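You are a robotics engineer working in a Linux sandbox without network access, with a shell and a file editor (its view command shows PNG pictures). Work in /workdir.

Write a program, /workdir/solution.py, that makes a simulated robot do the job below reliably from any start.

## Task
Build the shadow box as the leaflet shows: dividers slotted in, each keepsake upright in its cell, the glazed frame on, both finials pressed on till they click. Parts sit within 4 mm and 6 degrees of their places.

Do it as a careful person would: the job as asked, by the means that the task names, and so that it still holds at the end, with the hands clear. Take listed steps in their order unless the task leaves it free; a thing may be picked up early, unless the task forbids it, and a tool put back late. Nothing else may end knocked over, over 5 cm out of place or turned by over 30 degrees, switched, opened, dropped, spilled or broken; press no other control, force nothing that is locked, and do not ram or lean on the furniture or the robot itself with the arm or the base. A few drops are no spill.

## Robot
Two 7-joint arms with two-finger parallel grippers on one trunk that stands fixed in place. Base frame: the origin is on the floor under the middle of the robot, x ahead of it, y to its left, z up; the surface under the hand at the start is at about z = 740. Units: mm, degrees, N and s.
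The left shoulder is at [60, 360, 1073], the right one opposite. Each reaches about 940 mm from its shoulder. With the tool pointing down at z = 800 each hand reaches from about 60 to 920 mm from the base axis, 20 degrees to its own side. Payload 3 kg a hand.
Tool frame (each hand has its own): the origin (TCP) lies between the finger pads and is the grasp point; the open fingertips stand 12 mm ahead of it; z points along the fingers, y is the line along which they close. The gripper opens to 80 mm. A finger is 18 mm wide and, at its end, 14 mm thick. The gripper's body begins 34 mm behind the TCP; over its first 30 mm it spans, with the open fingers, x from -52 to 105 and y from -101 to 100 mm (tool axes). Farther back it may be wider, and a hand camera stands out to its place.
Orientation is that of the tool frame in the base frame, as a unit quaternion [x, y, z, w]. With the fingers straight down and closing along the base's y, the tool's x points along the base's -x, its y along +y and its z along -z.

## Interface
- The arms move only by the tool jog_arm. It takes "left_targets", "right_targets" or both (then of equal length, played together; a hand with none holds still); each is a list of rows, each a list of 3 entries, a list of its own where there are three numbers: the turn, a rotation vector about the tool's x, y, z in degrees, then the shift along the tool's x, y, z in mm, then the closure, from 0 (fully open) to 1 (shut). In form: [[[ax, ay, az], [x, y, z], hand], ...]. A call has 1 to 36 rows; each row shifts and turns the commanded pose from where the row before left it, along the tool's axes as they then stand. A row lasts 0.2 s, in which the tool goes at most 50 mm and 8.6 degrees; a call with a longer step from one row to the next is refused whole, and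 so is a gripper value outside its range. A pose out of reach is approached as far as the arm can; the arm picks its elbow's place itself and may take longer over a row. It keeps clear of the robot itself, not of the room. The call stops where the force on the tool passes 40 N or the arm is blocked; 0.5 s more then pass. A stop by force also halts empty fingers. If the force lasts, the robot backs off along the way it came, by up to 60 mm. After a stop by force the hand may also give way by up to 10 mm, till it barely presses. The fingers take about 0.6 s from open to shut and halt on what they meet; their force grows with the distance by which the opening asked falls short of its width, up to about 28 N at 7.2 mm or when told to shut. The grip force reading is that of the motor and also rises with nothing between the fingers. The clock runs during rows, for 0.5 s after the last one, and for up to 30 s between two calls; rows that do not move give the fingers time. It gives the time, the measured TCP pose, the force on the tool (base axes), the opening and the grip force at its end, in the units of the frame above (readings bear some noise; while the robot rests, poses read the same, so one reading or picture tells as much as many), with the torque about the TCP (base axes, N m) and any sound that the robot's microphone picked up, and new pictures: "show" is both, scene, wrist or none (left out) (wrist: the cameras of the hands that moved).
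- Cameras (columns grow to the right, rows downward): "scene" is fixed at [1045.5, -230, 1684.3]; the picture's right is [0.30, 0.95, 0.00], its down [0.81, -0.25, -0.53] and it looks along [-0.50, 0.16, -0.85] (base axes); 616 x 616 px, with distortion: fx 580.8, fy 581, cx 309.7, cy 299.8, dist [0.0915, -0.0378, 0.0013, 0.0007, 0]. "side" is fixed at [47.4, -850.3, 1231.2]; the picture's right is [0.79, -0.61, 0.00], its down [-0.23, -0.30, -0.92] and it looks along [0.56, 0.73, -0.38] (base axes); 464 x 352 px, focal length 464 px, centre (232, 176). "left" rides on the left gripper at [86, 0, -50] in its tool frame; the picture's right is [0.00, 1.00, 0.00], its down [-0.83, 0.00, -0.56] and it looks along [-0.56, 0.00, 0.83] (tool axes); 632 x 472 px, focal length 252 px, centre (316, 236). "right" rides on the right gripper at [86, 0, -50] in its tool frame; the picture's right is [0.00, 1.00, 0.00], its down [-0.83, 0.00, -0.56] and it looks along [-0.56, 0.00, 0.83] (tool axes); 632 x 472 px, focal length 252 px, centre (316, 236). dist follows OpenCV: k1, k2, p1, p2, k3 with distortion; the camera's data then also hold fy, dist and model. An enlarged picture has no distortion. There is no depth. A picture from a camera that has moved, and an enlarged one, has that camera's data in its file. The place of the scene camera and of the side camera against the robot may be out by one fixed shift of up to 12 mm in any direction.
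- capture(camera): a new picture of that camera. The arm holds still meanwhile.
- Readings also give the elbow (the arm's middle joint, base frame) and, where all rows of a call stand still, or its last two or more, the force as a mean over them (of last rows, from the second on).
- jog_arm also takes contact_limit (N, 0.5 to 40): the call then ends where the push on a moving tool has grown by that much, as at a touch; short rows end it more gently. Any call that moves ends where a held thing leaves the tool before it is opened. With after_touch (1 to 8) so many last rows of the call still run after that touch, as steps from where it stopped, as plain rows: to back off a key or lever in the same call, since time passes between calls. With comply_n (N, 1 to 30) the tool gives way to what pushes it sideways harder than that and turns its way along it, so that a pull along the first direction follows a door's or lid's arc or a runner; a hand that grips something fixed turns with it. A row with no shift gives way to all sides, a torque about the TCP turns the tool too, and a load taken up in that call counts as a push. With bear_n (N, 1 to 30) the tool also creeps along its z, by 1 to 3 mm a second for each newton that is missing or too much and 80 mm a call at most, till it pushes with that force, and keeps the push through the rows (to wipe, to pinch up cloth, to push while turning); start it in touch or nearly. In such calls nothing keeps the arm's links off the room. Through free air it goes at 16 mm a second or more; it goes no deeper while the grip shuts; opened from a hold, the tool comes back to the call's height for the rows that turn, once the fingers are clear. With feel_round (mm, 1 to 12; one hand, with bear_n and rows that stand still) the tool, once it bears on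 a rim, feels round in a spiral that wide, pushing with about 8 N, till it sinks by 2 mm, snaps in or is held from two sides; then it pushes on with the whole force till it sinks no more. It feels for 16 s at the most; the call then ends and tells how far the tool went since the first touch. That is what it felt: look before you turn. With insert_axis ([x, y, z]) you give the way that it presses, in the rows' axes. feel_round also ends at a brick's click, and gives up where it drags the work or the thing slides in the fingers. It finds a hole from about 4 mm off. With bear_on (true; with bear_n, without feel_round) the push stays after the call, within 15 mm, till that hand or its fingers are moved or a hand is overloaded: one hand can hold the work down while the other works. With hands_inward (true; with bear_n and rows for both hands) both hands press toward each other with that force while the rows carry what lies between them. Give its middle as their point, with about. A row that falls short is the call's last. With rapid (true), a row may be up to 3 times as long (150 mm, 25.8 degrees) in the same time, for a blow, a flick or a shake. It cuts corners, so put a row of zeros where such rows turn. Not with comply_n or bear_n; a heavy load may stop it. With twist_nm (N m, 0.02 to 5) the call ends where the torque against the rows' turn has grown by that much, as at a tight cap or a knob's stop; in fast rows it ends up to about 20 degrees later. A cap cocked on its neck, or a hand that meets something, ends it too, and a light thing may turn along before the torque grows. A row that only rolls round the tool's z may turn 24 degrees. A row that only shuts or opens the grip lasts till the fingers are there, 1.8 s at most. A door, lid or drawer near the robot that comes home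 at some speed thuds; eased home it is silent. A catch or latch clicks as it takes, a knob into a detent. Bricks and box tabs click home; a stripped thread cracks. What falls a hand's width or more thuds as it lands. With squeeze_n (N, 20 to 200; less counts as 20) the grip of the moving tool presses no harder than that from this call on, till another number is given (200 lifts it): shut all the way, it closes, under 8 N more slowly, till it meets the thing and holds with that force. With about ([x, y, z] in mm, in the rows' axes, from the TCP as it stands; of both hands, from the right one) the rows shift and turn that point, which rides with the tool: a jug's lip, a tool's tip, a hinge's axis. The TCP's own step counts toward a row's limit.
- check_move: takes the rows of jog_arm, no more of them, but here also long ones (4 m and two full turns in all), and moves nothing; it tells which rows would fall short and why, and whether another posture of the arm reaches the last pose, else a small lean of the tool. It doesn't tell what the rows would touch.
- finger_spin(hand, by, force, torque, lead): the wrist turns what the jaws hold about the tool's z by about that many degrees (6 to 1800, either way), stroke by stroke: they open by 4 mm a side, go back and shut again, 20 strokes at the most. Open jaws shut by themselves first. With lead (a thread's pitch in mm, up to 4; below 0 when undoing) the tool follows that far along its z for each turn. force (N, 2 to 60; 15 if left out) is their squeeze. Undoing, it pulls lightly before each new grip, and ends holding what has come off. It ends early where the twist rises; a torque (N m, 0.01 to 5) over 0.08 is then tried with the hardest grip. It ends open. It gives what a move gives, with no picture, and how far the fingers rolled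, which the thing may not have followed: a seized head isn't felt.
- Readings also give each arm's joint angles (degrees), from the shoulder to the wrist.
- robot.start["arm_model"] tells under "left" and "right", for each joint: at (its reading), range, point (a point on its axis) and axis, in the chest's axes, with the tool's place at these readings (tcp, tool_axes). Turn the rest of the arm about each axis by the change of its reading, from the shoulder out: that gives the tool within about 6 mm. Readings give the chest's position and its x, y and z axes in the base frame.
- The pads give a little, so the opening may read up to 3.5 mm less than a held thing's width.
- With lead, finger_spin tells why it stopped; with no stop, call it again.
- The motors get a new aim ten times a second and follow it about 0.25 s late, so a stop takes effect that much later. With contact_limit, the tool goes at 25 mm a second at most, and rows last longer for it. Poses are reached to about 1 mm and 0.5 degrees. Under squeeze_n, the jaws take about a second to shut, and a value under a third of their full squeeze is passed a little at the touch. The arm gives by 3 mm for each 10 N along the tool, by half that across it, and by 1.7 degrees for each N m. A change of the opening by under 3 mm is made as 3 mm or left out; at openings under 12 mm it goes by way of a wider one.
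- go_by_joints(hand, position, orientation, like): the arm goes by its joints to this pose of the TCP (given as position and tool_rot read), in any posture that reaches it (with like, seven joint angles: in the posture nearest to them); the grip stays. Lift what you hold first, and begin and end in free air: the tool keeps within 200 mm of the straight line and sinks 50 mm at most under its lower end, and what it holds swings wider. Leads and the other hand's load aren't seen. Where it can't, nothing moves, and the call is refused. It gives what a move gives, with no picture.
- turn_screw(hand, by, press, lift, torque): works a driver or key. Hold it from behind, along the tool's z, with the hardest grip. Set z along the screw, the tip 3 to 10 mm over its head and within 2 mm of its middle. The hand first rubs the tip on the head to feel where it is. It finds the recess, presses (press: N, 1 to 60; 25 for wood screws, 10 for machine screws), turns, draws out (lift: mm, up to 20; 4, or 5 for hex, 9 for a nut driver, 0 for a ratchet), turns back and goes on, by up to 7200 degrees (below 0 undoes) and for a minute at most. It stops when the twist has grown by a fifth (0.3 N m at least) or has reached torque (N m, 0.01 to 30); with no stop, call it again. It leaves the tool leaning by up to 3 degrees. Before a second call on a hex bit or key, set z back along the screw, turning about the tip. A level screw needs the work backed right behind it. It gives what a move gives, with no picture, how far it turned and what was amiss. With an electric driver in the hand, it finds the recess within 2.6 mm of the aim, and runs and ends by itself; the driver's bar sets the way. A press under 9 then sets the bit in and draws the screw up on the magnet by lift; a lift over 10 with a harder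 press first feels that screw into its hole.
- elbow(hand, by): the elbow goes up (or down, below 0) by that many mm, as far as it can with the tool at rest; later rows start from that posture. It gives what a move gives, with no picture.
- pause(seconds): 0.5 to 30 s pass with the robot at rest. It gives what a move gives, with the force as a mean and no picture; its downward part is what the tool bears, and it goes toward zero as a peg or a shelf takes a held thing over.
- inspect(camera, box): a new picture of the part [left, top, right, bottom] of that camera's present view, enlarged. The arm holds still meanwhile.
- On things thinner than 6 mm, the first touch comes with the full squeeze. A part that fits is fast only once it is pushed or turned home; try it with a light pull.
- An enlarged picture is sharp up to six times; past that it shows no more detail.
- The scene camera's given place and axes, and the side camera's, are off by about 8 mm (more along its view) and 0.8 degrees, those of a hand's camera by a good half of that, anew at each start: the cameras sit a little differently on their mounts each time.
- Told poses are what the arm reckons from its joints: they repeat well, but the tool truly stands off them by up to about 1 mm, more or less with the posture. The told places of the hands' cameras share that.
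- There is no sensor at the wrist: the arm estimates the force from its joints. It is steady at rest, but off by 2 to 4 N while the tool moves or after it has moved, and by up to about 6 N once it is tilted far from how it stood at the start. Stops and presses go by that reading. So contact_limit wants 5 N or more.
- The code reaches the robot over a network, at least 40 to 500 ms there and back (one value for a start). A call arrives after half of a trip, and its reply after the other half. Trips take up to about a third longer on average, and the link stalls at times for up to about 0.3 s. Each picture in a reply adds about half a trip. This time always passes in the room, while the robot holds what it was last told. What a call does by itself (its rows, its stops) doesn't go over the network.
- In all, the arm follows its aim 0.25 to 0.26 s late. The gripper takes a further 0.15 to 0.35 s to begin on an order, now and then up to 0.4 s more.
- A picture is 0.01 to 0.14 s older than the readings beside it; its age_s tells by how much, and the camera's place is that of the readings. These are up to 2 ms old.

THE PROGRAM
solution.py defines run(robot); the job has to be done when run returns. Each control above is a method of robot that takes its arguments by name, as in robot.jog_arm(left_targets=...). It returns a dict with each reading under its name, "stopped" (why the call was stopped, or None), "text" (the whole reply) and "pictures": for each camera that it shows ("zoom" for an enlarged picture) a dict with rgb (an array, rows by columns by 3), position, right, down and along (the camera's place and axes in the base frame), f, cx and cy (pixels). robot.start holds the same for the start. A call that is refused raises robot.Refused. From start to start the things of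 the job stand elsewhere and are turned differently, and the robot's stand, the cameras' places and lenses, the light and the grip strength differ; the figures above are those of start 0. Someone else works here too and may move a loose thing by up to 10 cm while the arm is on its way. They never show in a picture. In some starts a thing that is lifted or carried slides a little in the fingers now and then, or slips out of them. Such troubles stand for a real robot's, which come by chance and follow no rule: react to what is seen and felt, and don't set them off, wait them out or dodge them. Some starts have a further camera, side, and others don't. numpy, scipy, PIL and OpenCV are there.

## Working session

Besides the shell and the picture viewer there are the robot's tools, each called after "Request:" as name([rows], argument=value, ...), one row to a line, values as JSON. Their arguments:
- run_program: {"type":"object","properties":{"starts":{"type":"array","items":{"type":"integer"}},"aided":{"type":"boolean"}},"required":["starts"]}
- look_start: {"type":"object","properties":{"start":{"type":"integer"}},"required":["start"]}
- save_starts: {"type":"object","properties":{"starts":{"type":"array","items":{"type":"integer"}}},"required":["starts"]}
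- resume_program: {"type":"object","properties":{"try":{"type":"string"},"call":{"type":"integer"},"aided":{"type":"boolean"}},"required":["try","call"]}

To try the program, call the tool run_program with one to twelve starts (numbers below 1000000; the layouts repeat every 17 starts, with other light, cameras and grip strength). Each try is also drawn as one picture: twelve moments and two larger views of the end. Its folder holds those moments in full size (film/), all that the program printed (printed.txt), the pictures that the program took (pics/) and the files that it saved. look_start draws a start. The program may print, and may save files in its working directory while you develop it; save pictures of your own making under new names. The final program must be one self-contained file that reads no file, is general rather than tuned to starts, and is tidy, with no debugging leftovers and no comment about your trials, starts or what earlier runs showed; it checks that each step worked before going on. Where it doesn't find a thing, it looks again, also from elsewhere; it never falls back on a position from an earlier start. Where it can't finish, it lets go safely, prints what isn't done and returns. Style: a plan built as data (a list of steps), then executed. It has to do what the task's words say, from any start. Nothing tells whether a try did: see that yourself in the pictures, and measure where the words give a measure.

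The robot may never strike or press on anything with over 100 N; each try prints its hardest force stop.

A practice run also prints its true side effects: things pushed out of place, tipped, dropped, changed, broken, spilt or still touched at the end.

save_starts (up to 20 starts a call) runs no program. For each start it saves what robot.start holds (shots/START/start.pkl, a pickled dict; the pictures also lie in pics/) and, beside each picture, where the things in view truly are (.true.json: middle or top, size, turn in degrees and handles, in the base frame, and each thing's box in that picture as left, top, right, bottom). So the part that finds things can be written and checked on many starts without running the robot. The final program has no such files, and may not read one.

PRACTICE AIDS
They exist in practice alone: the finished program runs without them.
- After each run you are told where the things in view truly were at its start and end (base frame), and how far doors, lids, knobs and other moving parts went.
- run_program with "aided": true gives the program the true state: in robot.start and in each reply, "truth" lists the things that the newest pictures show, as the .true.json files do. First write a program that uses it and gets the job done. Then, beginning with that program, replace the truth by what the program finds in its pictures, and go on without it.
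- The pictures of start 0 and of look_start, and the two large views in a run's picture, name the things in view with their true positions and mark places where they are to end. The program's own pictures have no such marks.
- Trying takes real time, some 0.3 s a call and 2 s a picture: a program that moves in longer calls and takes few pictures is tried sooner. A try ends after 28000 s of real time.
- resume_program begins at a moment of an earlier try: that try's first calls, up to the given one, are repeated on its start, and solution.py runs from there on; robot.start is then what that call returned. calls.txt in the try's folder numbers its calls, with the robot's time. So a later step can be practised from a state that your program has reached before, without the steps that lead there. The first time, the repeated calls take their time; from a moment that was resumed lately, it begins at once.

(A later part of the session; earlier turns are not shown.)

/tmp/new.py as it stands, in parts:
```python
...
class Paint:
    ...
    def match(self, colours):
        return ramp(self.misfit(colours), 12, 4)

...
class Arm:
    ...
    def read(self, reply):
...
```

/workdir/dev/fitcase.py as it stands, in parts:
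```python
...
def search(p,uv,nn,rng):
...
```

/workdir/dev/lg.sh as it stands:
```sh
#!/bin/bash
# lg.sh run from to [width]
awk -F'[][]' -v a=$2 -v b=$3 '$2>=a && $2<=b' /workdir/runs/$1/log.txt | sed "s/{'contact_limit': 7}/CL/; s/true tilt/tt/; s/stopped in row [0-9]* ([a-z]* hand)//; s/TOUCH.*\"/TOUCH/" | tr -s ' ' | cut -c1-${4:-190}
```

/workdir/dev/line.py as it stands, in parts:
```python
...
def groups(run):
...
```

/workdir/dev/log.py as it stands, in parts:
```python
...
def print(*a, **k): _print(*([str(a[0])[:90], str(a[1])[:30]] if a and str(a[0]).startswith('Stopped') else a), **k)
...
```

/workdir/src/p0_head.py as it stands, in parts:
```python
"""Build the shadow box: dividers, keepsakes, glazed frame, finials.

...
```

```bash
cd /workdir; cp final_075.py solution.py; grep "calibrate" runs/076_start254/log.txt | cut -c1-200; dev/lg.sh 076_start254 715 1000 170 | grep -v "align\|jog " | head -150
```

```text
[22]   calibrate right [740.9  49.8 748. ] yaw 90.4 tilt 0.0 q 0.91 [-0.9 -0.8  5.9] [0.1, -0.01, 0.03, 0.01, 0.06, 0.12, 0.06]
[22]   calibrate right [755.9  59.  748. ] yaw -179.6 tilt 0.0 q 0.53 [-0.  -1.6 13.2] [-0.01, 0.04, -0.05, -0.02, -0.03, 0.05, -0.01]
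[35]   calibrate left [740.1  50.1 748. ] yaw 89.5 tilt 0.0 q 0.92 [ 2.6 -4.   3.4] [0.13, 0.13, 0.17, 0.05, -0.01, -0.04, 0.06]
[35]   calibrate left [741.7  59.5 748.1] yaw 177.2 tilt 0.0 q 0.18 [ 6.8 -6.1 -0.6] [0.0, -0.15, 0.04, -0.13, -0.07, -0.17, 0.05]
[725] edges case [723, 725] shift [-0. -0.2 -0. ] -0.01 tilt 0.0 q 0.74 ERR [ 0.8 -0.5 0.5] tt 0 yaw -91.0
[725] edges case [723, 725] shift [-0. -0.2 -0. ] -0.01 tilt 0.0 q 0.75 ERR [ 0.8 -0.5 0.5] tt 0 yaw -91.0
[725] examined case [739.3 50.8 748. ] yaw -92.0 tilt 0.0 ERR [ 0.8 -0.5 0.5] tt 0 yaw -91.0
[732] round cog [728, 730, 732] shift [ 0.7 -0.1 -0.9] tilt 2 like [2.3 2.1 2.2] ERR [ 0.4 -0.1 -0.9] tt 0 yaw 104.0
[732] examined cog [684.4 119. 753.1] yaw 0.0 tilt 0.0 ERR [ 0.4 0. -0.9] tt 0 yaw 104.0
[732] misplacement [0.8 0.9]
[737] edges case [735, 737] shift [ 0.1 0.2 -0. ] 0.04 tilt 0.0 q 0.67 ERR [ 0.9 -0.3 0.5] tt 0 yaw -91.0
[737] edges case [735, 737] shift [ 0.1 0.2 -0. ] 0.04 tilt 0.0 q 0.67 ERR [ 0.9 -0.3 0.5] tt 0 yaw -91.0
[737] examined case [739.4 51. 748. ] yaw -91.9 tilt 0.0 ERR [ 0.9 -0.3 0.5] tt 0 yaw -91.0
[737] shift_of ink bottle [3.1 0. ]
[737] shift_of watch face [-1.4 -0. ]
[737] shift_of cotton reel [-0.3 -1. ]
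[737] shift_of thimble [-0.5 -1.9]
[737] shift_of rose [-1.6 -1.5]
[737] shift_of toadstool [0.3 0.2]
[737] shift_of nest [-1.1 -0.5]
[737] shift_of china knob [ 0.5 -0.5]
[737] shift_of cog [ 1. -0.8]
[744] round ink bottle [740, 742, 744] shift [2.7 1.6 0.6] tilt 1 like [2.7 2.7 2.6] ERR [-0.1 0.7 1.1] tt 0 yaw 82.0
[744] misplacement [3.2 0.6]
[744] STEP 4 stand in the ink bottle at (66, 58)
[751] round ink bottle [747, 749, 751] shift [ 0.2 -0.1 -0.2] tilt 1 like [2.7 2.7 2.6] ERR [0.2 0.5 0.9] tt 0 yaw 82.0
[751] examined ink bottle [798.2 -15.4 754.3] yaw 0.0 tilt 0.0 ERR [0.2 0.6 0.8] tt 0 yaw 82.0
[751] misplacement [3.3 0.3]
[751] misplacement [3.3 0.3]
[760] edges case [758, 760] shift [ 0.9 -0.2 0. ] 0.89 tilt 0.0 q 0.66 ERR [ 1.8 -0.3 0.5] tt 0 yaw -91.0
[760] edges case [758, 760] shift [ 0.9 -0.2 0. ] 0.90 tilt 0.0 q 0.66 ERR [ 1.8 -0.3 0.5] tt 0 yaw -91.0
[760] transfer right cost 9.1 open 23.5 drop 0 grip [-1.3 0. 30.1] pick [796.9 -15.4 784.4] [ 0. -8. 0. 0.] put [793.9 -16.9 784.1] [-0.3 -8. 0. -1.9]
[763] shift_of ink bottle [ 0.8 -0.4]
[766] picked w 13.4 short [-0.3 0. 0.2]
[768] edges case [768] shift [-0.9 -0.8 -0.2] 0.00 tilt 0.0 q 0.71 ERR [ 0.9 -1.1 0.3] tt 0 yaw -91.0
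[781] edges case [779, 781] shift [-0.3 -0.4 -0. ] 0.06 tilt 0.0 q 0.56 ERR [ 1.5 -0.7 0.5] tt 0 yaw -91.0
[781] edges case [779, 781] shift [-0.3 -0.4 -0. ] 0.06 tilt 0.0 q 0.56 ERR [ 1.5 -0.8 0.5] tt 0 yaw -91.0
[781] examined case [740. 50.4 748. ] yaw -91.0 tilt 0.0 ERR [ 1.5 -0.7 0.5] tt 0 yaw -91.0
[788] round ink bottle [784, 786, 788] shift [0.6 0.8 0.4] tilt 0 like [2.6 2.6 2.5] ERR [ 0.7 -0.7 1. ] tt 0 yaw 81.0
[788] examined ink bottle [797.7 -14.7 754.5] yaw 0.0 tilt 0.0 ERR [ 0.7 -0.7 1. ] tt 0 yaw 81.0
[788] misplacement [2. 0.5]
[793] edges case [791, 793] shift [0.1 0.3 0. ] -0.05 tilt 0.0 q 0.67 ERR [ 1.6 -0.5 0.5] tt 0 yaw -91.0
[793] edges case [791, 793] shift [0.1 0.3 0. ] -0.05 tilt 0.0 q 0.67 ERR [ 1.6 -0.5 0.5] tt 0 yaw -91.0
[793] examined case [740.1 50.7 748. ] yaw -91.0 tilt 0.0 ERR [ 1.6 -0.5 0.5] tt 0 yaw -91.0
[793] shift_of ink bottle [2. 1.2]
[793] shift_of watch face [-1.3 -0.1]
[793] shift_of cotton reel [-0.3 -0.5]
[793] shift_of thimble [ 0.4 -2.1]
[793] shift_of rose [-0.9 -1.4]
[793] shift_of toadstool [-0.6 0.7]
[793] shift_of nest [-0.8 -0.4]
[793] shift_of china knob [ 0.4 -0.6]
[793] shift_of cog [0.7 0.4]
[793] STEP 13 lay on the glazed frame at (0, 0)
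[798] edges glazed frame [796, 798] shift [ 2.2 -2.2 0. ] 0.48 tilt 0.0 q 0.69 ERR [ 0.1 -0.4 -0.2] tt 0 yaw -90.0
[798] edges glazed frame [796, 798] shift [ 2.2 -2.2 0. ] 0.48 tilt 0.0 q 0.69 ERR [ 0.1 -0.4 -0.2] tt 0 yaw -90.0
[798] edges glazed frame [796, 798] shift [ 2.2 -2.4 0.3] 0.45 tilt 0.3 q 0.73 ERR [ 0.1 -0.6 0.1] tt 0 yaw -90.0
[798] edges glazed frame [796, 798] shift [ 0. -0.1 0.3] -0.03 tilt 0.3 q 0.74 ERR [ 0.1 -0.6 0.1] tt 0 yaw -90.0
[798] examined glazed frame [ 760.1 -225.4 748. ] yaw 90.5 tilt 0.0 ERR [ 0.1 -0.4 -0.2] tt 0 yaw -90.0
[798] misplacement [279.6 34. ]
[804] edges case [802, 804] shift [-0.8 -0.2 -0. ] -0.04 tilt 0.0 q 0.60 ERR [ 0.8 -0.7 0.5] tt 0 yaw -91.0
[804] edges case [802, 804] shift [-0.8 -0.2 -0. ] -0.04 tilt 0.0 q 0.60 ERR [ 0.8 -0.7 0.5] tt 0 yaw -91.0
[804] transfer right cost 7.2 open 30.6 drop 0 grip [ 0. 91. 16.8] pick [ 669.1 -226.2 764.8] [ 0. -0. 0. 90.5] put [649.1 52.3 798.8] [ 0. 0. -0. 89.]
[808] edges glazed frame [808] shift [0.1 0.4 0. ] -0.01 tilt 0.0 q 0.91 ERR [ 0.2 -0. -0.2] tt 0 yaw -90.0
[811] picked w 15.7 short [-0.2 0. 0.8]
[825] edges glazed frame [823, 825] shift [0.1 1.4 0. ] 0.43 tilt 0.0 q 0.69 ERR [ 0.2 -0.7 -0.2] tt 0 yaw -91.0
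[825] edges glazed frame [823, 825] shift [0.1 1.4 0. ] 0.42 tilt 0.0 q 0.69 ERR [ 0.2 -0.7 -0.2] tt 0 yaw -91.0
[825] edges glazed frame [823, 825] shift [0.1 1.4 0.8] 0.40 tilt 0.1 q 0.80 ERR [ 0.2 -0.7 0.4] tt 0 yaw -91.0
[825] edges glazed frame [823, 825] shift [0. 0. 0.6] -0.02 tilt 0.1 q 0.81 ERR [ 0.2 -0.7 0.4] tt 0 yaw -91.0
[825] examined glazed frame [739.2 52.3 782. ] yaw 89.5 tilt 0.0 ERR [ 0.2 -0.7 -0.2] tt 0 yaw -91.0
[825] misplacement [2.9 0. ]
[830] edges glazed frame [828, 830] shift [-0.1 -0.2 0. ] 0.01 tilt 0.0 q 0.71 ERR [ 0.1 -0.9 -0.2] tt 0 yaw -91.0
[830] edges glazed frame [828, 830] shift [-0.1 -0.2 0. ] 0.01 tilt 0.0 q 0.71 ERR [ 0.1 -0.9 -0.2] tt 0 yaw -91.0
[830] examined glazed frame [739.1 52.1 782. ] yaw -90.5 tilt 0.0 ERR [ 0.1 -0.9 -0.2] tt 0 yaw -91.0
[830] shift_of ink bottle [ 3.6 -2.6]
[830] shift_of watch face [-0.1 -4.3]
[830] shift_of cotton reel [ 0.5 -5. ]
[830] shift_of thimble [ 0.7 -1.7]
[830] shift_of rose [-0.4 -1.7]
[830] shift_of toadstool [ 0.8 -4.9]
[830] shift_of nest [0. 0.2]
[830] shift_of china knob [ 1.5 -0.2]
[830] shift_of cog [2.5 0.5]
[837] round ink bottle [833, 835, 837] shift [ 2.4 -2.7 0.7] tilt 0 like [2.1 2.2 2. ] ERR [ 0.9 -0.2 1.2] tt 0 yaw 82.0
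[837] misplacement [3.7 0.7]
[844] round watch face [840, 842, 844] shift [ 0.1 -4.8 -0.2] tilt 3 like [2.1 2.1 2.2] ERR [ 1.1 -0.2 0.3] tt 0 yaw -30.0
[844] misplacement [5. 0.2]
[853] round cotton reel [849, 851, 853] shift [ 0.3 -5.2 -0.1] tilt 1 like [1.9 2.3 2.3] ERR [-0. 0.3 0.4] tt 0 yaw 97.0
[853] misplacement [5.2 0.1]
[860] round toadstool [856, 858, 860] shift [ 0.3 -4.6 0.8] tilt 9 like [2.2 2.7 2.5] ERR [-0. 0.5 0.8] tt 0 yaw 103.0
[863] round toadstool [856, 858, 860, 863] shift [ 0.3 -4.5 0.1] tilt 4 like [2.3 2.7 2.5 2.9] ERR [-0. 0.6 0.1] tt 0 yaw 103.0
[863] misplacement [4.5 0.2]
[863] STEP 13 take off the glazed frame at (277.0, 24.0)
[868] edges glazed frame [866, 868] shift [0.1 0.4 0. ] -0.96 tilt 0.0 q 0.74 ERR [ 0.2 -0.6 -0.2] tt 0 yaw -91.0
[868] edges glazed frame [866, 868] shift [0.1 0.4 0. ] -0.96 tilt 0.0 q 0.74 ERR [ 0.2 -0.6 -0.2] tt 0 yaw -91.0
[868] edges glazed frame [866, 868] shift [0. 0.5 0.3] -0.99 tilt 0.3 q 0.85 ERR [ 0.1 -0.5 0.1] tt 0 yaw -91.0
[868] edges glazed frame [866, 868] shift [-0.1 0.1 0.3] -0.04 tilt 0.3 q 0.85 ERR [ 0.1 -0.5 0.1] tt 0 yaw -91.0
[868] examined glazed frame [739.2 52.4 782. ] yaw -91.5 tilt 0.0 ERR [ 0.2 -0.6 -0.2] tt 0 yaw -91.0
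[871] transfer right cost 9.2 open 30.6 drop 0 grip [ 0. 91. 16.8] pick [648.2 54.8 798.8] [-0. 0. 0. 88.5] put [ 669.5 -225.9 764.8] [-0. -0. 0. 90.5]
[879] edges glazed frame [879] shift [-0. 0.4 0. ] 0.56 tilt 0.0 q 0.71 ERR [ 0.1 -0.2 -0.2] tt 0 yaw -91.0
[882] picked w 15.7 short [-0.4 0. -0.8]
[897] edges case [895, 897] shift [ 0.7 -1.7 0. ] -1.28 tilt 0.0 q 0.69 ERR [1.2 0. 0.5] tt 0 yaw -92.0
[897] edges case [895, 897] shift [ 0.7 -1.7 0. ] -1.28 tilt 0.0 q 0.69 ERR [1.2 0. 0.5] tt 0 yaw -92.0
[897] examined case [739.8 50.3 748. ] yaw -91.8 tilt 0.0 ERR [1.2 0. 0.5] tt 0 yaw -92.0
[902] edges glazed frame [900, 902] shift [ 1. -2.2 0. ] 0.27 tilt 0.0 q 0.66 ERR [ 0.9 -0.5 -0.2] tt 0 yaw -90.0
[902] edges glazed frame [900, 902] shift [ 1. -2.2 0. ] 0.27 tilt 0.0 q 0.66 ERR [ 0.9 -0.5 -0.2] tt 0 yaw -90.0
[902] edges glazed frame [900, 902] shift [-0.4 -2.2 0.3] 0.27 tilt 0.1 q 0.72 ERR [-0.5 -0.6 0.3] tt 0 yaw -90.0
[902] edges glazed frame [900, 902] shift [-1.4 -0. 0.5] -0.00 tilt 0.1 q 0.72 ERR [-0.5 -0.6 0.3] tt 0 yaw -90.0
[902] examined glazed frame [ 761.9 -227.5 748. ] yaw 90.9 tilt 0.0 ERR [ 0.9 -0.5 -0.2] tt 0 yaw -90.0
[902] STEP 4 stand in the ink bottle at (66, 58)
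[909] round ink bottle [905, 907, 909] shift [-1.4 0.4 -0.1] tilt 0 like [2.7 2.6 2.5] ERR [1.4 0.1 1. ] tt 0 yaw 83.0
[909] examined ink bottle [797.4 -16.9 754.5] yaw 0.0 tilt 0.0 ERR [1.4 0.1 1. ] tt 0 yaw 83.0
[909] misplacement [1.9 0.5]
[909] STEP 5 stand in the watch face at (0, 58)
[916] round watch face [912, 914, 916] shift [-4.2 3.5 -0.4] tilt 2 like [2.7 2.6 2.5] ERR [ 1.7 0. -0. ] tt 0 yaw -28.0
[916] examined watch face [792.7 49.8 753.5] yaw 0.0 tilt 0.0 ERR [ 1.7 -0.2 -0. ] tt 0 yaw -28.0
[916] misplacement [5.2 0.5]
[916] misplacement [5.2 0.5]
[916] SLIDE watch face [ 5. -1.3 0.5]
[932] edges case [930, 932] shift [-1.3 0.3 -0. ] -0.74 tilt 0.0 q 0.67 ERR [-0. 0.2 0.5] tt 0 yaw -92.0
[932] edges case [930, 932] shift [-1.3 0.3 -0. ] -0.74 tilt 0.0 q 0.67 ERR [-0. 0.2 0.5] tt 0 yaw -92.0
[932] examined case [738.5 50.6 748. ] yaw -92.6 tilt 0.0 ERR [-0. 0.2 0.5] tt 0 yaw -92.0
[939] round watch face [935, 937, 939] shift [ 1.4 0.3 -0.2] tilt 1 like [2.6 2.5 2.4] ERR [ 0.2 -0.2 0.3] tt 0 yaw -28.0
[939] examined watch face [799.2 48.8 754. ] yaw 0.0 tilt 0.0 ERR [ 0.2 -0.2 0.5] tt 0 yaw -28.0
[939] misplacement [2.8 0. ]
[939] misplacement [2.8 0. ]
[939] SLIDE watch face [-2.7 -0.7 0. ]
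[949] edges case [947, 949] shift [ 0.3 -0.3 -0. ] -0.15 tilt 0.0 q 0.76 ERR [ 0.3 -0.1 0.5] tt 0 yaw -92.0
[949] edges case [947, 949] shift [ 0.3 -0.3 -0. ] -0.15 tilt 0.0 q 0.76 ERR [ 0.3 -0.1 0.5] tt 0 yaw -92.0
[949] examined case [738.8 50.3 748. ] yaw -92.7 tilt 0.0 ERR [ 0.3 -0.1 0.5] tt 0 yaw -92.0
[956] round watch face [952, 954, 956] shift [1.7 0.7 0.1] tilt 2 like [2.6 2.4 2.4] ERR [ 0.1 -0.3 0.6] tt 0 yaw -28.0
[956] examined watch face [798.4 48.6 753.8] yaw 0.0 tilt 0.0 ERR [ 0.4 -0.4 0.3] tt 0 yaw -28.0
[956] misplacement [2. 0.2]
[956] STEP 6 stand in the cotton reel at (-66, 58)
[963] round cotton reel [959, 961, 963] shift [-5.9 -0.1 0.3] tilt 1 like [2.7 2.7 2.8] ERR [0.1 0.2 0.7] tt 0 yaw 95.0
[963] examined cotton reel [792.2 112.2 754.1] yaw 0.0 tilt 0.0 ERR [0.2 0.2 0.6] tt 0 yaw 95.0
[963] misplacement [7.7 0.1]
[963] misplacement [7.7 0.1]
[963] SLIDE cotton reel [ 7.6 1.3 -0.1]
[973] edges case [971, 973] shift [-0.7 0.5 0. ] -0.02 tilt 0.0 q 0.62 ERR [-0.4 0.3 0.5] tt 0 yaw -92.0
[973] edges case [971, 973] shift [-0.7 0.5 0. ] -0.02 tilt 0.0 q 0.62 ERR [-0.4 0.3 0.5] tt 0 yaw -92.0
[973] examined case [738.1 50.8 748. ] yaw -92.7 tilt 0.0 ERR [-0.4 0.3 0.5] tt 0 yaw -92.0
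[980] round cotton reel [976, 978, 980] shift [ 0.3 -0.7 0. ] tilt 1 like [2.6 2.7 2.6] ERR [ 0.1 -0.1 0.5] tt 0 yaw 96.0
[980] examined cotton reel [800.1 113.1 754.1] yaw 0.0 tilt 0.0 ERR [0.1 0.1 0.6] tt 0 yaw 96.0
[980] misplacement [1.3 0.1]
[980] STEP 9 stand in the toadstool at (-66, 0)
[987] round toadstool [983, 985, 987] shift [-6.7 2.6 0.4] tilt 3 like [2.7 2.8 2.7] ERR [0.2 0.2 0.6] tt 0 yaw 101.0
[987] examined toadstool [733.2 116.2 754.5] yaw 0.0 tilt 0.0 ERR [0.2 0.2 0.5] tt 0 yaw 101.0
[987] misplacement [8.1 0.5]
[987] misplacement [8.1 0.5]
[987] SLIDE toadstool [ 8. 0.5 -0.5]
[1000] edges case [998, 1000] shift [ 0.9 -0.1 -0. ] -0.08 tilt 0.0 q 0.69 ERR [0.5 0.2 0.5] tt 0 yaw -92.0
[1000] edges case [998, 1000] shift [ 0.9 -0.1 -0. ] -0.08 tilt 0.0 q 0.69 ERR [0.5 0.2 0.5] tt 0 yaw -92.0
[1000] examined case [739. 50.7 748. ] yaw -92.8 tilt 0.0 ERR [0.5 0.2 0.5] tt 0 yaw -92.0
```

```bash
cd /workdir; dev/lg.sh 076_start254 808 822 200; echo; dev/lg.sh 076_start254 879 894 200; echo; dev/lg.sh 076_start254 1000 1920 150 | grep "STEP\|shift_of\|SLIDE\|FINAL\|picked\|SETBACK" | awk '/shift_of/{printf "%s ", $0; next}{print "\n" $0}' | sed 's/\[[0-9]*\] shift_of//g' | grep -v '^$' | cut -c1-260
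```

```text
[808] edges glazed frame [808] shift [0.1 0.4 0. ] -0.01 tilt 0.0 q 0.91 ERR [ 0.2 -0. -0.2] tt 0 yaw -90.0
[809] jog right CL [669.3, -226.7, 765.5] F [-0.7, 1.4, 1.9] w 31.0 []
[811] picked w 15.7 short [-0.2 0. 0.8]
[817] align [ 0.2 -0.2 -0.1] [-0.16, 0.0, 0.0, 0.18] aim [0. 0. 0.]
[818] jog right CL [648.0, 52.2, 799.0] F [0.2, 0.7, 1.3] w 15.7 []

[879] edges glazed frame [879] shift [-0. 0.4 0. ] 0.56 tilt 0.0 q 0.71 ERR [ 0.1 -0.2 -0.2] tt 0 yaw -91.0
[880] jog right CL [647.7, 55.1, 798.1] F [-0.5, 0.8, 0.8] w 31.0 []
[882] picked w 15.7 short [-0.4 0. -0.8]
[889] align [-0.4 -0.4 0.4] [0.0, 0.0, 0.0, 0.17] aim [0. 0. 0.]
[890] jog right CL [669.8, -226.8, 763.7] F [-0.2, 0.2, 3.4] w 15.7 []

 ink bottle [3.3 0.1]  watch face [1.3 0.3]  cotton reel [ 0.6 -1.3]  thimble [-1.9 0.7]  rose [-5.2 1.9]  toadstool [ 1.8 -0.4]  nest [-2. 0.3]  china knob [-1.7 2. ]  cog [-4.3 1.4] 
[1033] STEP 4 stand in the ink bottle at (66, 58)
 ink bottle [ 1.1 -0.5] 
[1055] picked w 13.4 short [-0.2 0. 0.3]
[1077] STEP 8 stand in the rose at (0, 0)
[1084] SLIDE rose [ 5.8 -1.7 -0.8]
[1104] SLIDE rose [-2.8 0.7 -0.5]
[1121] STEP 12 stand in the cog at (-66, -58)
 cog [0.3 0.4] 
[1141] picked w 15.0 short [ 0.2 0. -0.2]
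 ink bottle [1.1 0.4]  watch face [1.7 0.2]  cotton reel [ 1. -1.3]  thimble [-1.6 0.6]  rose [-0.8 0. ]  toadstool [ 2.5 -0.3]  nest [-1.7 0. ]  china knob [-1.2 1.9]  cog [ 2.3 -1.2] 
[1168] STEP 13 lay on the glazed frame at (0, 0)
[1189] picked w 15.7 short [ 0.2 0. -0.2]
[1190] SETBACK : the held thing left the tool; the commanded pose is now the measured one
[1215] picked w 15.7 short [ 0. 0. -0.2]
 ink bottle [5.3 1.2]  watch face [5.9 0.8]  cotton reel [ 8.7 -0.3]  thimble [0.8 3. ]  rose [4.3 2. ]  toadstool [8.4 1.6]  nest [1.1 3.7]  china knob [3.6 5.6]  cog UNSEEN 
[1285] STEP 13 take off the glazed frame at (275.0, 27.0)
[1304] picked w 15.7 short [ 0.1 0. -0.8]
[1324] STEP 4 stand in the ink bottle at (66, 58)
[1331] STEP 5 stand in the watch face at (0, 58)
[1338] SLIDE watch face [-4.4 0.6 -0.3]
[1359] SLIDE watch face [-4.9 -0.1 0.3]
[1376] STEP 6 stand in the cotton reel at (-66, 58)
[1383] SLIDE cotton reel [-7.2 1.1 -0.2]
[1404] SLIDE cotton reel [-6.1 1.1 -0.5]
[1425] SLIDE cotton reel [-6.2 1.1 -0.4]
[1446] SLIDE cotton reel [-5.8 0.9 0.3]
[1467] SLIDE cotton reel [-5.2 1.2 0.2]
 cotton reel [0.1 0.6] 
[1500] SETBACK the fingers met something on their way to the cotton reel
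 cotton reel [-0.2 0. ] 
[1529] SETBACK the fingers met something on their way to the cotton reel
 cotton reel [0.2 0.4] 
[1558] SETBACK the fingers met something on their way to the cotton reel
 cotton reel [-0.2 0.3] 
[1586] SETBACK the fingers met something on their way to the cotton reel
 cotton reel [0.4 0.1] 
[1616] picked w 26.6 short [ 0.2 0. -0.6]
[1638] STEP 8 stand in the rose at (0, 0)
[1648] STEP 9 stand in the toadstool at (-66, 0)
[1655] SLIDE toadstool [-6.5 -0.5 -0.6]
[1673] STEP 11 stand in the china knob at (0, -58)
[1680] SLIDE china knob [-2.9 -4.3 -0.3]
[1701] STEP 12 stand in the cog at (-66, -58)
 cog [1.1 0.3] 
[1720] picked w 14.1 short [0.1 0. 0.2]
 ink bottle [ 4.2 -0.2]  watch face [ 2.3 -0.1]  cotton reel [ 1.3 -0.4]  thimble [-0.6 1. ]  rose [2.4 0.5]  toadstool [ 0.2 -0.5]  nest [0. 1.8]  china knob [0.3 0.3]  cog [2. 0.9] 
[1752] STEP 13 lay on the glazed frame at (0, 0)
[1775] picked w 15.7 short [ 0.6 0. -0.4]
 ink bottle [ 5.1 -0.2]  watch face [ 2.8 -0.4]  cotton reel [ 1.8 -0.8]  thimble [0.7 1.5]  rose [3.8 0.4]  toadstool [ 0.5 -0.8]  nest [0.9 2.3]  china knob [1.1 0.6]  cog [2.6 0.9] 
[1801] STEP 14 press on the finial at (103, 0)
 finial [ 0.5 -0.3] 
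[1825] picked w 13.8 short [-0.3 0. 0.4]
[1857] STEP 15 press on the finial at (-103, 0)
 finial [-0.4 -0.1] 
[1884] picked w 13.8 short [-0.2 0. 0.3]
[1920] FINAL long divider [ 0.5 -0.3 -0.5] 0
[1920] FINAL long divider [ 1.5 -0.3 -0.5] 0
[1920] FINAL short divider [ 1.6 0.6 -0.5] 0
[1920] FINAL short divider [ 1.3 -0.3 -0.5] 0
[1920] FINAL ink bottle [ 3.8 0.7 -0.5] 0
[1920] FINAL watch face [ 2.5 0.7 -0.5] 0
[1920] FINAL cotton reel [ 1.2 -0.3 -0.5] 0
[1920] FINAL thimble [-0.2 2.6 0. ] 0
[1920] FINAL rose [3.5 0.7 0.2] 0
[1920] FINAL toadstool [ 0.2 -0.3 0. ] 0
[1920] FINAL nest [0.8 1.6 0. ] 0
[1920] FINAL china knob [ 0.5 0.6 -0.5] 0
[1920] FINAL cog [2.2 0.7 0. ] 0
[1920] FINAL glazed frame [0.5 0.7 0.2] 0
[1920] FINAL finial [ 1.1 -0.4 0. ] 0
[1920] FINAL finial [ -6.1 -206.3 0. ] 0
```

```bash
cd /workdir; cat > dev/t_jolt.py <<'E'
import glob,re,numpy as np
np.set_printoptions(suppress=True,precision=1,linewidth=200)
for f in sorted(glob.glob('runs/*/log.txt')):
    L=open(f).read().split('\n'); groups=[]; cur=[]; ev=[]
    for l in L:
        m=re.match(r'\[(\d+)\]\s+shift_of (.*?) (\[.*\]|UNSEEN)',l)
        if m:
            v=np.array([float(x) for x in m[3].strip('[]').split()]) if m[3]!='UNSEEN' else np.array([np.nan]*2)
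            if cur and cur[-1][0]!=int(m[1]): cur=[]
            cur.append((int(m[1]),v))
            if len(cur)==9: groups.append((cur[0][0],np.array([c[1] for c in cur]),ev)); ev=[]; cur=[]
        elif 'STEP' in l or 'transfer' in l or 'jog' in l or 'misplacement' in l or 'align' in l: ev.append(l)
    for a,b in zip(groups,groups[1:]):
        e=b[2]
        if any('lay on' in x for x in e) and not any('stand in' in x for x in e):
            d=b[1]-a[1]; d=d-np.nanmedian(d,0); m=np.nanmax(np.linalg.norm(d,axis=1))
            tr=[x for x in e if 'transfer' in x][-1]; jg=[x for x in e if 'jog' in x]
            print(f.split('/')[1],b[0],f'{m:.1f}',tr.split()[2],re.search(r'grip \[(.*?)\]',tr)[1].split(),len(jg),re.search(r'F \[.*?\]',jg[-1])[0],'TOUCH' in jg[-1],[x for x in e if 'misplacement' in x][-1].split('misplacement')[1])
E
python dev/t_jolt.py | sort -k3 -n -r | awk '{print}' | head -60
```

```text
049_start203 800 7.4 right ['0.', '91.', '16.8'] 2 F [-0.5, -1.0, -0.9] False  [0.9 0. ]
035_start169 817 7.2 right ['0.', '91.', '16.8'] 2 F [0.1, 0.3, 1.0] False  [1.2 0. ]
035_start169 902 7.1 right ['0.', '91.', '16.8'] 2 F [-1.0, -0.4, 2.8] False  [0.8 0. ]
035_start169 731 7.1 right ['0.', '91.', '16.8'] 2 F [-0.2, -0.5, 0.6] False  [0.7 0. ]
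076_start254 830 5.3 right ['0.', '91.', '16.8'] 2 F [0.2, 0.7, 1.3] False  [2.9 0. ]
035_start169 986 5.0 right ['0.', '91.', '16.8'] 2 F [0.2, 0.3, -0.1] True  [0.5 0. ]
049_start199 803 4.6 right ['0.', '91.', '16.8'] 2 F [0.6, -3.2, 1.3] False  [2.4 0. ]
076_start254 1234 3.3 right ['0.', '91.', '16.8'] 4 F [-1.3, 0.3, 3.9] False  [2.7 0. ]
049_start197 727 3.2 right ['0.', '91.', '16.8'] 2 F [0.2, 0.2, 0.5] False  [1.1 0. ]
074_start233 709 1.6 right ['0.', '91.', '16.8'] 5 F [-1.0, -1.6, 2.0] False  [2.2 0. ]
062_start216 677 1.6 right ['0.', '91.', '16.8'] 2 F [0.3, -1.9, 2.5] False  [0.5 0. ]
076_start253 681 1.5 right ['0.', '91.', '16.8'] 2 F [1.4, -1.4, 3.1] False  [1.6 0. ]
073_start203 820 1.4 right ['0.', '91.', '16.8'] 2 F [-2.3, -0.3, -2.0] False  [1.9 0. ]
049_start201 693 1.4 right ['0.', '91.', '16.8'] 2 F [1.2, 0.5, 2.3] False  [2.2 0. ]
035_start161 679 1.4 right ['0.', '91.', '16.8'] 2 F [4.1, 0.0, -0.6] False  [0.9 0. ]
035_start159 929 1.4 right ['0.', '91.', '16.8'] 2 F [0.9, -2.0, 0.8] False  [0.4 0. ]
074_start223 734 1.2 right ['103.', '0.', '16.8'] 2 F [0.1, 2.7, 1.8] False  [3.2 0. ]
062_start213 743 1.2 right ['0.', '91.', '16.8'] 2 F [-1.1, -0.1, 3.3] False  [0.6 0. ]
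035_start158 703 1.2 right ['0.', '91.', '16.8'] 2 F [-1.8, -1.2, 2.3] False  [0.9 0. ]
076_start247 734 1.1 right ['0.', '91.', '16.8'] 2 F [0.0, -2.3, -0.2] False  [1.8 0. ]
065_start219 691 1.1 right ['0.', '91.', '16.8'] 2 F [-1.2, 0.1, 1.4] False  [2. 0.]
062_start206 679 1.1 right ['103.', '0.', '16.8'] 2 F [1.1, -0.9, 1.9] True  [1.6 0. ]
049_start194 744 1.1 right ['0.', '91.', '16.8'] 2 F [1.3, -0.2, 3.5] False  [1.3 0. ]
035_start160 729 1.1 right ['0.', '91.', '16.8'] 2 F [0.7, 1.2, 3.6] False  [1.7 0. ]
076_start246 725 1.0 right ['0.', '91.', '16.8'] 2 F [2.2, 0.3, 2.3] False  [1.4 0. ]
062_start212 699 1.0 right ['0.', '91.', '16.8'] 2 F [0.1, 0.3, -1.0] False  [2.2 0. ]
059_start199 1357 1.0 right ['0.', '91.', '16.8'] 2 F [0.2, -2.4, -1.1] False  [1.4 0. ]
043_start192 686 1.0 right ['0.', '91.', '16.8'] 2 F [1.3, 1.0, 2.5] True  [1.4 0. ]
043_start186 790 1.0 right ['0.', '91.', '16.8'] 2 F [-0.6, 0.2, 0.5] False  [1.3 0. ]
062_start215 686 0.9 right ['0.', '91.', '16.8'] 2 F [-0.2, -2.2, 2.3] False  [0.2 0. ]
043_start190 724 0.9 right ['0.', '91.', '16.8'] 2 F [-0.8, 1.0, -0.4] False  [0.9 0. ]
043_start189 774 0.9 right ['103.', '0.', '16.8'] 2 F [1.0, -1.7, 6.4] False  [1.7 0. ]
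043_start184 683 0.9 right ['0.', '91.', '16.8'] 2 F [-1.0, -1.1, 2.1] False  [1.3 0. ]
065_start223 764 0.8 right ['103.', '0.', '16.8'] 2 F [-1.1, 3.1, 2.7] False  [1.1 0. ]
062_start205 826 0.8 right ['0.', '91.', '16.8'] 2 F [0.6, 0.9, 1.1] True  [1.7 0. ]
049_start200 694 0.8 right ['0.', '91.', '16.8'] 2 F [-1.9, -0.2, 3.1] True  [1.1 0. ]
043_start191 683 0.8 right ['0.', '91.', '16.8'] 2 F [0.6, 0.6, 2.0] False  [1.3 0. ]
043_start181 755 0.8 right ['0.', '91.', '16.8'] 2 F [-1.3, -1.3, 0.9] True  [1.6 0. ]
076_start254 1794 0.7 right ['0.', '91.', '16.8'] 2 F [0.2, -0.3, 3.4] False  [1.2 0. ]
062_start214 686 0.7 right ['0.', '91.', '16.8'] 2 F [5.1, 0.4, -1.6] False  [0.3 0. ]
062_start209 682 0.7 right ['0.', '91.', '16.8'] 2 F [0.8, -1.0, 0.8] False  [1.3 0. ]
043_start188 693 0.7 right ['0.', '91.', '16.8'] 2 F [-0.5, 1.0, 3.7] False  [0.5 0. ]
042_start172 1084 0.7 right ['103.', '0.', '16.8'] 2 F [-0.3, 1.9, -0.5] False  [1.5 0. ]
062_start207 707 0.6 right ['0.', '91.', '16.8'] 2 F [-1.2, -0.1, -2.0] False  [1.3 0. ]
049_start203 892 0.6 right ['0.', '91.', '16.8'] 2 F [-3.1, -1.1, 1.8] False  [0.8 0. ]
049_start202 701 0.6 right ['0.', '91.', '16.8'] 2 F [1.0, -0.2, 3.2] False  [1.3 0. ]
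049_start198 721 0.6 right ['0.', '91.', '16.8'] 2 F [0.7, -1.4, -1.0] False  [1.1 0. ]
049_start196 705 0.6 right ['0.', '91.', '16.8'] 2 F [-2.3, -1.0, 2.1] False  [1.4 0. ]
043_start187 719 0.6 right ['0.', '91.', '16.8'] 2 F [1.1, -0.1, 1.3] False  [0.7 0. ]
033_start150 1173 0.6 right ['0.', '91.', '16.8'] 32 F [2.5, 1.4, 0.3] False  [1. 0.]
076_start244 788 0.5 right ['0.', '91.', '16.8'] 2 F [1.4, -1.7, 0.6] True  [0.4 0. ]
049_start195 735 0.5 right ['0.', '91.', '16.8'] 2 F [0.4, 0.9, 0.8] False  [1.7 0. ]
043_start183 688 0.5 right ['0.', '91.', '16.8'] 2 F [0.5, 0.2, 2.6] False  [1. 0.]
035_start166 748 0.5 right ['0.', '91.', '16.8'] 2 F [-2.4, -0.2, 0.7] False  [2.5 0. ]
076_start248 708 0.4 right ['0.', '91.', '16.8'] 2 F [0.0, 0.7, 1.6] False  [1. 0.]
065_start228 872 0.4 right ['0.', '91.', '16.8'] 8 F [1.1, -0.9, -1.7] True  [3.3 0. ]
065_start226 687 0.4 right ['0.', '91.', '16.8'] 2 F [1.1, -2.4, 1.6] True  [0.6 0. ]
049_start204 683 0.4 right ['0.', '91.', '16.8'] 2 F [0.1, 0.6, 2.0] False  [1.5 0. ]
035_start155 687 0.4 right ['0.', '91.', '16.8'] 2 F [1.3, 0.7, 0.3] False  [0.8 0. ]
034_start150 972 0.4 right ['0.', '91.', '16.8'] 2 F [-0.3, -0.7, 2.3] False  [1. 0.]
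```

```bash
cd /workdir; ls -lt dev | head -30; cat dev/kick.py dev/spy.py dev/hook199.py dev/hook_exp.py | cut -c1-220; ls runs | tr '\n' ' ' | cut -c1-6000 | tail -c 2500
```

```text
total 336
-rw-r--r-- 1 agent agent 1252 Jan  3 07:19 t_jolt.py
-rw-r--r-- 1 agent agent 1150 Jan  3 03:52 t_refind.py
-rw-r--r-- 1 agent agent 2244 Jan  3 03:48 t_acc.py
-rw-r--r-- 1 agent agent 2061 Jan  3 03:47 lv.py
-rw-r--r-- 1 agent agent 1965 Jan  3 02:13 t_joint3.py
-rw-r--r-- 1 agent agent 9347 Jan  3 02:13 log.py
-rw-r--r-- 1 agent agent 3714 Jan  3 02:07 t_joint2.py
-rw-r--r-- 1 agent agent 2893 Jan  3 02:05 t_joint.py
-rw-r--r-- 1 agent agent 1081 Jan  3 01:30 t_bear4.py
-rw-r--r-- 1 agent agent 2185 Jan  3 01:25 t_bear3.py
-rw-r--r-- 1 agent agent 1382 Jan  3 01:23 t_bear2.py
-rw-r--r-- 1 agent agent 1850 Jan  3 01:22 t_233e.py
-rw-r--r-- 1 agent agent 1014 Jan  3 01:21 t_233d.py
-rw-r--r-- 1 agent agent 1256 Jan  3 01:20 t_233c.py
-rw-r--r-- 1 agent agent 1241 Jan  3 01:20 t_233b.py
-rw-r--r-- 1 agent agent 1385 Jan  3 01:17 t_bear.py
-rw-r--r-- 1 agent agent 2473 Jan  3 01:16 t_233.py
-rw-r--r-- 1 agent agent 1647 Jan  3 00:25 probe_finial.py
-rw-r--r-- 1 agent agent 1252 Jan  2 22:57 kick.py
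-rw-r--r-- 1 agent agent 1122 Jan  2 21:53 line.py
-rw-r--r-- 1 agent agent 1813 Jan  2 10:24 hook_exp.py
-rw-r--r-- 1 agent agent  146 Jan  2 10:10 hook199.py
-rw-r--r-- 1 agent agent 1237 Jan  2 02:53 td2.py
-rw-r--r-- 1 agent agent 1281 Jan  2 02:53 td.py
-rw-r--r-- 1 agent agent 1460 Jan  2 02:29 t3.py
-rw-r--r-- 1 agent agent  454 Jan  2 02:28 t2.py
-rw-r--r-- 1 agent agent  446 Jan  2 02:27 t1.py
-rw-r--r-- 1 agent agent 2798 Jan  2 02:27 r.py
-rw-r--r-- 1 agent agent 1509 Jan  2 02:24 slips.py
import pickle, sys, glob, re, numpy as np
np.set_printoptions(suppress=True, precision=1, linewidth=220)
KEEP=('bottle','watch','reel','thimble','rose','toadstool','nest','knob','cog')
for d in sys.argv[1:]:
    try: L=pickle.load(open(f'{d}/log.pkl','rb'))
    except Exception as e: continue
    V=[v for v in L['views'] if v.get('truth')]
    if not V or 14 not in L['states']: continue
    marks=[L['states'][k][0] for k in (13,14,15) if k in L['states']]+[10**6]
    def state(n):
        T={}
        for v in V:
            if v['n']<=n:
                for t in v['truth']: T[t['name']]=t
        return T
    S=[state(n) for n in marks]; out=[]
    for a,b in zip(S,S[1:]):
        ca,cb=[[t for k,t in s.items() if 'case' in k][0] for s in (a,b)]
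        dc=np.array(cb['centre'])-ca['centre']; dy=np.radians(cb['yaw']-ca['yaw'])
        mv=[]
        for k in a:
            if any(w in k for w in KEEP):
                e=np.array(b[k]['centre'])-a[k]['centre']-dc
                mv.append((np.linalg.norm(e),k.split()[-1],b[k]['yaw']-a[k]['yaw']))
        m=max(mv); y=max(mv,key=lambda x:abs(x[2]))
        out.append(f'case {dc[:2]} {np.degrees(dy):3.0f} max {m[0]:.1f} {m[1][:5]:5s} yaw {y[2]:3.0f}')
    print(d[5:], ' | '.join(out))

_old_get = _Robot.__getattr__
def _spy(s, n):
    f = _old_get(s, n)
    if n != 'jog_arm': return f
    def g(**k):
        r = f(**k)
        if any(a.load for a in _T['b'].arms) or _T.get('was'):
            _T['was'] = any(a.load for a in _T['b'].arms)
            T = s._r.capture(camera='scene')['truth']; h = 'left' if 'left_targets' in k else 'right'
            _log('  SPY', r[h + '_position'], r[h + '_ft_force'], r[h + '_ft_torque'], [(t['name'][:8], t['centre'], t['yaw'], t['tilt']) for t in T if any(k in t['name'] for k in ('case', 'watch', 'frame', 'cog'))])
        return r
    return g
_Robot.__getattr__ = _spy

def HOOK(s):
    a=s.arms[1]; a.width=20; a.grip(20); s.back_off(a); fr=s.scene.frame; fr.home=fr.pose; fr.pose=s.scene.case.pose@PLAN[13].place

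def _tr(s, key):
    T = s.arms[0].robot.capture(camera='scene')['truth']
    t = [t for t in T if key in t['name']]; c = [t for t in T if 'case' in t['name']]
    return (np.array(t[0]['centre'], float), t[0]['tilt']) if t else None, c and c[0]['centre']
def _sync(s):
    T = s.arms[0].robot.capture(camera='scene')['truth']
    for th in s.scene.parts[4:13]:
        t = [t for t in T if _KEY.get(th.kind.name, th.kind.name) in t['name']]
        if t: th.pose = Pose((*t[0]['centre'][:2], 754))
    s.scene.frame.pose = Pose.level(509, -272, 748, -90)
def HOOK(s):
    _sync(s); th = s.scene.parts[6]; goal = (s.scene.case.pose @ PLAN[6].place).p
    class V: arm = s.arms[0]
    for t in s.scene.parts: t.views = [V]
    way = (goal - th.pose.p) * (1, 1, 0); P = Planner(s.scene, th)
    sh = s.choose(P.shoves(s.arms, way)); arm = sh.arm; arm.width = 0
    print('shove', arm.attitude(sh.pick), sh.pick.p, way)
    s.travel(arm, sh.approach); s.align(arm, arm.aim); s.feel(arm, sh.pick); print(_tr(s, 'reel'), arm.measured.p)
    for k in (0.33, 0.66, 1):
        arm.move(sh.pick.shifted((sh.put.p - sh.pick.p) * k), pace=1, rest=2); print(_tr(s, 'reel'), arm.measured.p)
    arm.look(th.middle + SPHERE * 40)
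    s.back_off(arm); print(_tr(s, 'reel'))
    for i, key in ((6, 'reel'), (9, 'toadstool'), (11, 'knob'), (8, 'rose')):
        _sync(s); th = s.scene.parts[i]; goal = (s.scene.case.pose @ PLAN[i].place).p; way = (goal - th.pose.p) * (1, 1, 0)
        print(key, 'drag', way)
        a = s.touch_top(th, th.pose.p); print(_tr(s, key), a.measured.p)
        a.move(a.aim, a.aim, bear_n=6); print(_tr(s, key), a.measured.p)
        a.move(a.aim.shifted(way + unit(way) * GIVE), pace=1, rest=2, bear_n=6); print(_tr(s, key), a.measured.p)
        s.back_off(a); print(_tr(s, key))
    s.todo = []
rt43 013_start44 013_start45 013_start46 013_start47 013_start49 013_start50 014_start12 015_start1 016_start1 017_start1 018_start1 019_start102 019_start104 019_start105 019_start106 019_start107 019_start108 019_start109 019_start110 019_start111 019_start112 019_start117 019_start118 020_start119 020_start120 020_start121 020_start123 020_start124 020_start125 020_start126 020_start127 020_start128 020_start129 020_start131 020_start132 021_start132 022_start132 023_start132 024_start129 025_start136 025_start137 025_start138 025_start139 025_start140 025_start141 025_start142 025_start143 025_start144 025_start147 025_start149 025_start150 026_start150 027_start150 028_start150 029_start150 030_start150 031_start150 032_start150 033_start150 034_start150 035_start154 035_start155 035_start158 035_start159 035_start160 035_start161 035_start164 035_start166 035_start167 035_start169 036_start169 037_start169 038_start169 039_start164 040_start164 041_start154 042_start170 042_start171 042_start172 042_start173 042_start175 042_start177 042_start178 042_start180 043_start181 043_start182 043_start183 043_start184 043_start185 043_start186 043_start187 043_start188 043_start189 043_start190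 043_start191 043_start192 044_start182 045_start182 046_start183 047_start185 048_start183 049_start193 049_start194 049_start195 049_start196 049_start197 049_start198 049_start199 049_start200 049_start201 049_start202 049_start203 049_start204 050_start199 051_start199 052_start199 053_start199 054_start199 055_start199 056_start199 057_start199 058_start199 059_start199 060_start193 061_start193 062_start205 062_start206 062_start207 062_start208 062_start209 062_start210 062_start211 062_start212 062_start213 062_start214 062_start215 062_start216 063_start219 063_start220 063_start221 063_start222 063_start223 063_start224 063_start225 063_start226 063_start227 063_start228 063_start229 063_start230 064_start223 065_start219 065_start223 065_start226 065_start228 066_start223 067_start223 068_start223 069_start223 070_start231 070_start232 070_start233 070_start234 070_start235 070_start236 070_start237 070_start238 070_start239 070_start240 070_start241 070_start242 072_start233 073_start203 073_start233 074_start223 074_start233 075_start243 075_start244 075_start245 075_start246 075_start247 075_start248 075_start249 075_start250 075_start251 075_start252 075_start253 075_start254 076_start244 076_start246 076_start247 076_start248 076_start253 076_start254 
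```

```bash
cd /workdir; for r in 036 037 038; do echo == $r; grep "SPY" runs/${r}_start169/log.txt | tr -s ' ' | sed "s/'//g; s/\.0//g; s/shadow b/case/; s/white wa/w/; s/glazed g/fr/; s/gold cog/cog/" | cut -c1-215 | head -42; done
```

```text
== 036
== 037
== 038
```

```bash
cd /workdir; for r in 036 037 038; do echo == $r; ls runs/${r}_start169; wc -l runs/${r}_start169/*.txt; tr -s ' ' < runs/${r}_start169/printed.txt | cut -c1-230 | head -24;  tr -s ' ' < runs/${r}_start169/log.txt | cut -c1-200 | head -12; done
```

```text
== 036
calls.txt
film
film.png
log.txt
pics
printed.txt
solution.py
 1007 runs/036_start169/calls.txt
   17 runs/036_start169/log.txt
    0 runs/036_start169/printed.txt
 1024 total
start [641.2, 48.1, 820.9] [-0.8, -0.3, -1.6] [-0.04, -0.02, 0.32] 15.6 None case[743.0, 49.0, 774.0]y-89.0t0 frame[732.0, 51.0, 810.0]y-89.0t0 thimble[733.0, -17.0, 765.0]y-91.0t0 rose[732.0, 48.0, 7
0 [641.3, 48.1, 818.4] [0.0, -0.4, -1.3] [-0.01, 0.0, 0.25] 15.6 None case[743.0, 49.0, 774.0]y-89.0t0 frame[732.0, 51.0, 807.0]y-89.0t0 thimble[733.0, -17.0, 765.0]y-91.0t0 rose[732.0, 48.0, 763.0]y-
1 [641.7, 47.9, 815.5] [0.1, -1.1, 1.3] [0.19, -0.25, 0.04] 15.6 None case[743.0, 49.0, 774.0]y-89.0t0 frame[732.0, 50.0, 805.0]y-89.0t0 thimble[733.0, -17.0, 765.0]y-91.0t0 rose[732.0, 48.0, 763.0]y-
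2 [641.7, 47.9, 812.2] [0.0, 0.2, 0.2] [-0.13, -0.19, 0.16] 15.6 None case[743.0, 49.0, 774.0]y-89.0t0 frame[733.0, 50.0, 802.0]y-89.0t0 thimble[733.0, -17.0, 765.0]y-91.0t0 rose[732.0, 48.0, 763.0]y-
3 [642.1, 47.7, 808.8] [-0.6, -0.8, 0.4] [0.11, -0.11, 0.08] 15.6 None case[743.0, 49.0, 774.0]y-89.0t0 frame[733.0, 50.0, 798.0]y-89.0t0 thimble[733.0, -17.0, 765.0]y-91.0t0 rose[732.0, 48.0, 763.0]y
4 [641.8, 47.9, 806.3] [0.3, 0.9, 0.5] [-0.17, -0.06, 0.14] 15.6 None case[743.0, 49.0, 774.0]y-89.0t0 frame[733.0, 50.0, 795.0]y-89.0t0 thimble[733.0, -17.0, 765.0]y-91.0t0 rose[732.0, 48.0, 763.0]y-
5 [641.9, 47.7, 803.5] [0.5, 0.2, -0.6] [-0.2, 0.0, 0.11] 15.6 None case[743.0, 49.0, 774.0]y-89.0t0 frame[733.0, 50.0, 793.0]y-89.0t0 thimble[733.0, -17.0, 765.0]y-91.0t0 rose[732.0, 48.0, 763.0]y-90
6 [641.6, 48.0, 800.9] [2.4, -0.5, 0.5] [0.17, -0.02, 0.02] 15.6 None case[743.0, 49.0, 774.0]y-89.0t0 frame[732.0, 50.0, 790.0]y-89.0t0 thimble[733.0, -17.0, 765.0]y-91.0t0 rose[732.0, 48.0, 763.0]y-
7 [641.8, 47.9, 798.8] [-0.8, 0.5, 3.0] [-0.34, -0.15, 0.23] 15.6 None case[743.0, 49.0, 774.0]y-89.0t0 frame[733.0, 50.0, 788.0]y-89.0t0 thimble[733.0, -17.0, 765.0]y-91.0t0 rose[732.0, 48.0, 763.0]y
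0 [641.6, 47.8, 799.8] [0.1, 1.3, -2.1] [-0.21, -0.15, 0.16] 15.6 None case[743.0, 49.0, 774.0]y-89.0t0 frame[733.0, 50.0, 789.0]y-89.0t0 thimble[733.0, -17.0, 765.0]y-91.0t0 rose[732.0, 48.0, 763.0]y
1 [641.1, 48.1, 803.6] [1.1, 0.5, -1.7] [-0.15, -0.06, 0.01] 15.6 None case[743.0, 49.0, 774.0]y-89.0t0 frame[732.0, 50.0, 792.0]y-89.0t1 thimble[733.0, -17.0, 765.0]y-91.0t0 rose[732.0, 48.0, 763.0]y
2 [641.5, 47.6, 805.6] [0.2, -0.1, -1.6] [0.0, -0.02, 0.01] 15.6 None case[743.0, 49.0, 774.0]y-89.0t0 frame[732.0, 50.0, 794.0]y-89.0t1 thimble[733.0, -17.0, 765.0]y-91.0t0 rose[732.0, 48.0, 763.0]y-
== 037
calls.txt
film
film.png
log.txt
pics
printed.txt
solution.py
 1425 runs/037_start169/calls.txt
  181 runs/037_start169/log.txt
    0 runs/037_start169/printed.txt
 1606 total
start 820.9 case None rel [0. 0. 0.] 
down 8 [0. 0.5] 799.1 case [0. 0. 0.] rel [-0.1 0. 0. ] 
up 818.4 case [-1. 1. 0.] rel [ 0.1 -0.9 0.1] 
down 8 [-1.1 1.4] 798.7 case [0. 0. 0.] rel [-0.3 0. 0. ] 
up 819.9 case [-2. 0. 0.] rel [0. 1. 0.1] 
down 8 [-0.8 -0.7] 798.5 case [0. 1. 0.] rel [ 0.2 -1. -0.1] 
up 818.6 case [0. 0. 0.] rel [0. 0. 0.] 
down 23 [ 0.6 -0.3] 798.4 case [0. 0. 0.] rel [0. 0. 0.] 
up 818.9 case [0. 0. 0.] rel [0. 0. 0.] 
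down 23 [ 0.4 -1.6] 813.7 case [0. 0. 0.] rel [0.1 0. 0. ] 
up 820.8 case [0. 0. 0.] rel [0.1 0. 0. ] 
down 23 [1.5 0.3] 807.8 case [0. 0. 0.] rel [0. 0. 0.] 
== 038
calls.txt
film
film.png
log.txt
pics
printed.txt
solution.py
  980 runs/038_start169/calls.txt
    3 runs/038_start169/log.txt
    0 runs/038_start169/printed.txt
  983 total
start [641.7, 47.7, 798.4] [0.1, -0.5, -0.3] 15.6 None case[743.0, 49.0, 774.0]y-90.0t0 frame[733.0, 50.0, 788.0]y-89.0t0 thimble[746.0, -23.0, 765.0]y-83.0t0 rose[741.0, 41.0, 763.0]y-81.0t0
release [640.7, 47.7, 798.9] [-0.4, -0.4, 0.6] 19.8 None case[743.0, 49.0, 774.0]y-90.0t0 frame[732.0, 49.0, 788.0]y-89.0t0 thimble[746.0, -23.0, 765.0]y-83.0t0 rose[741.0, 41.0, 763.0]y-81.0t0
up [641.6, 47.9, 834.6] [-0.3, 0.4, -0.1] 19.8 None case[743.0, 49.0, 774.0]y-90.0t0 frame[732.0, 49.0, 788.0]y-89.0t0 thimble[746.0, -23.0, 765.0]y-83.0t0 rose[741.0, 41.0, 763.0]y-81.0t0
```

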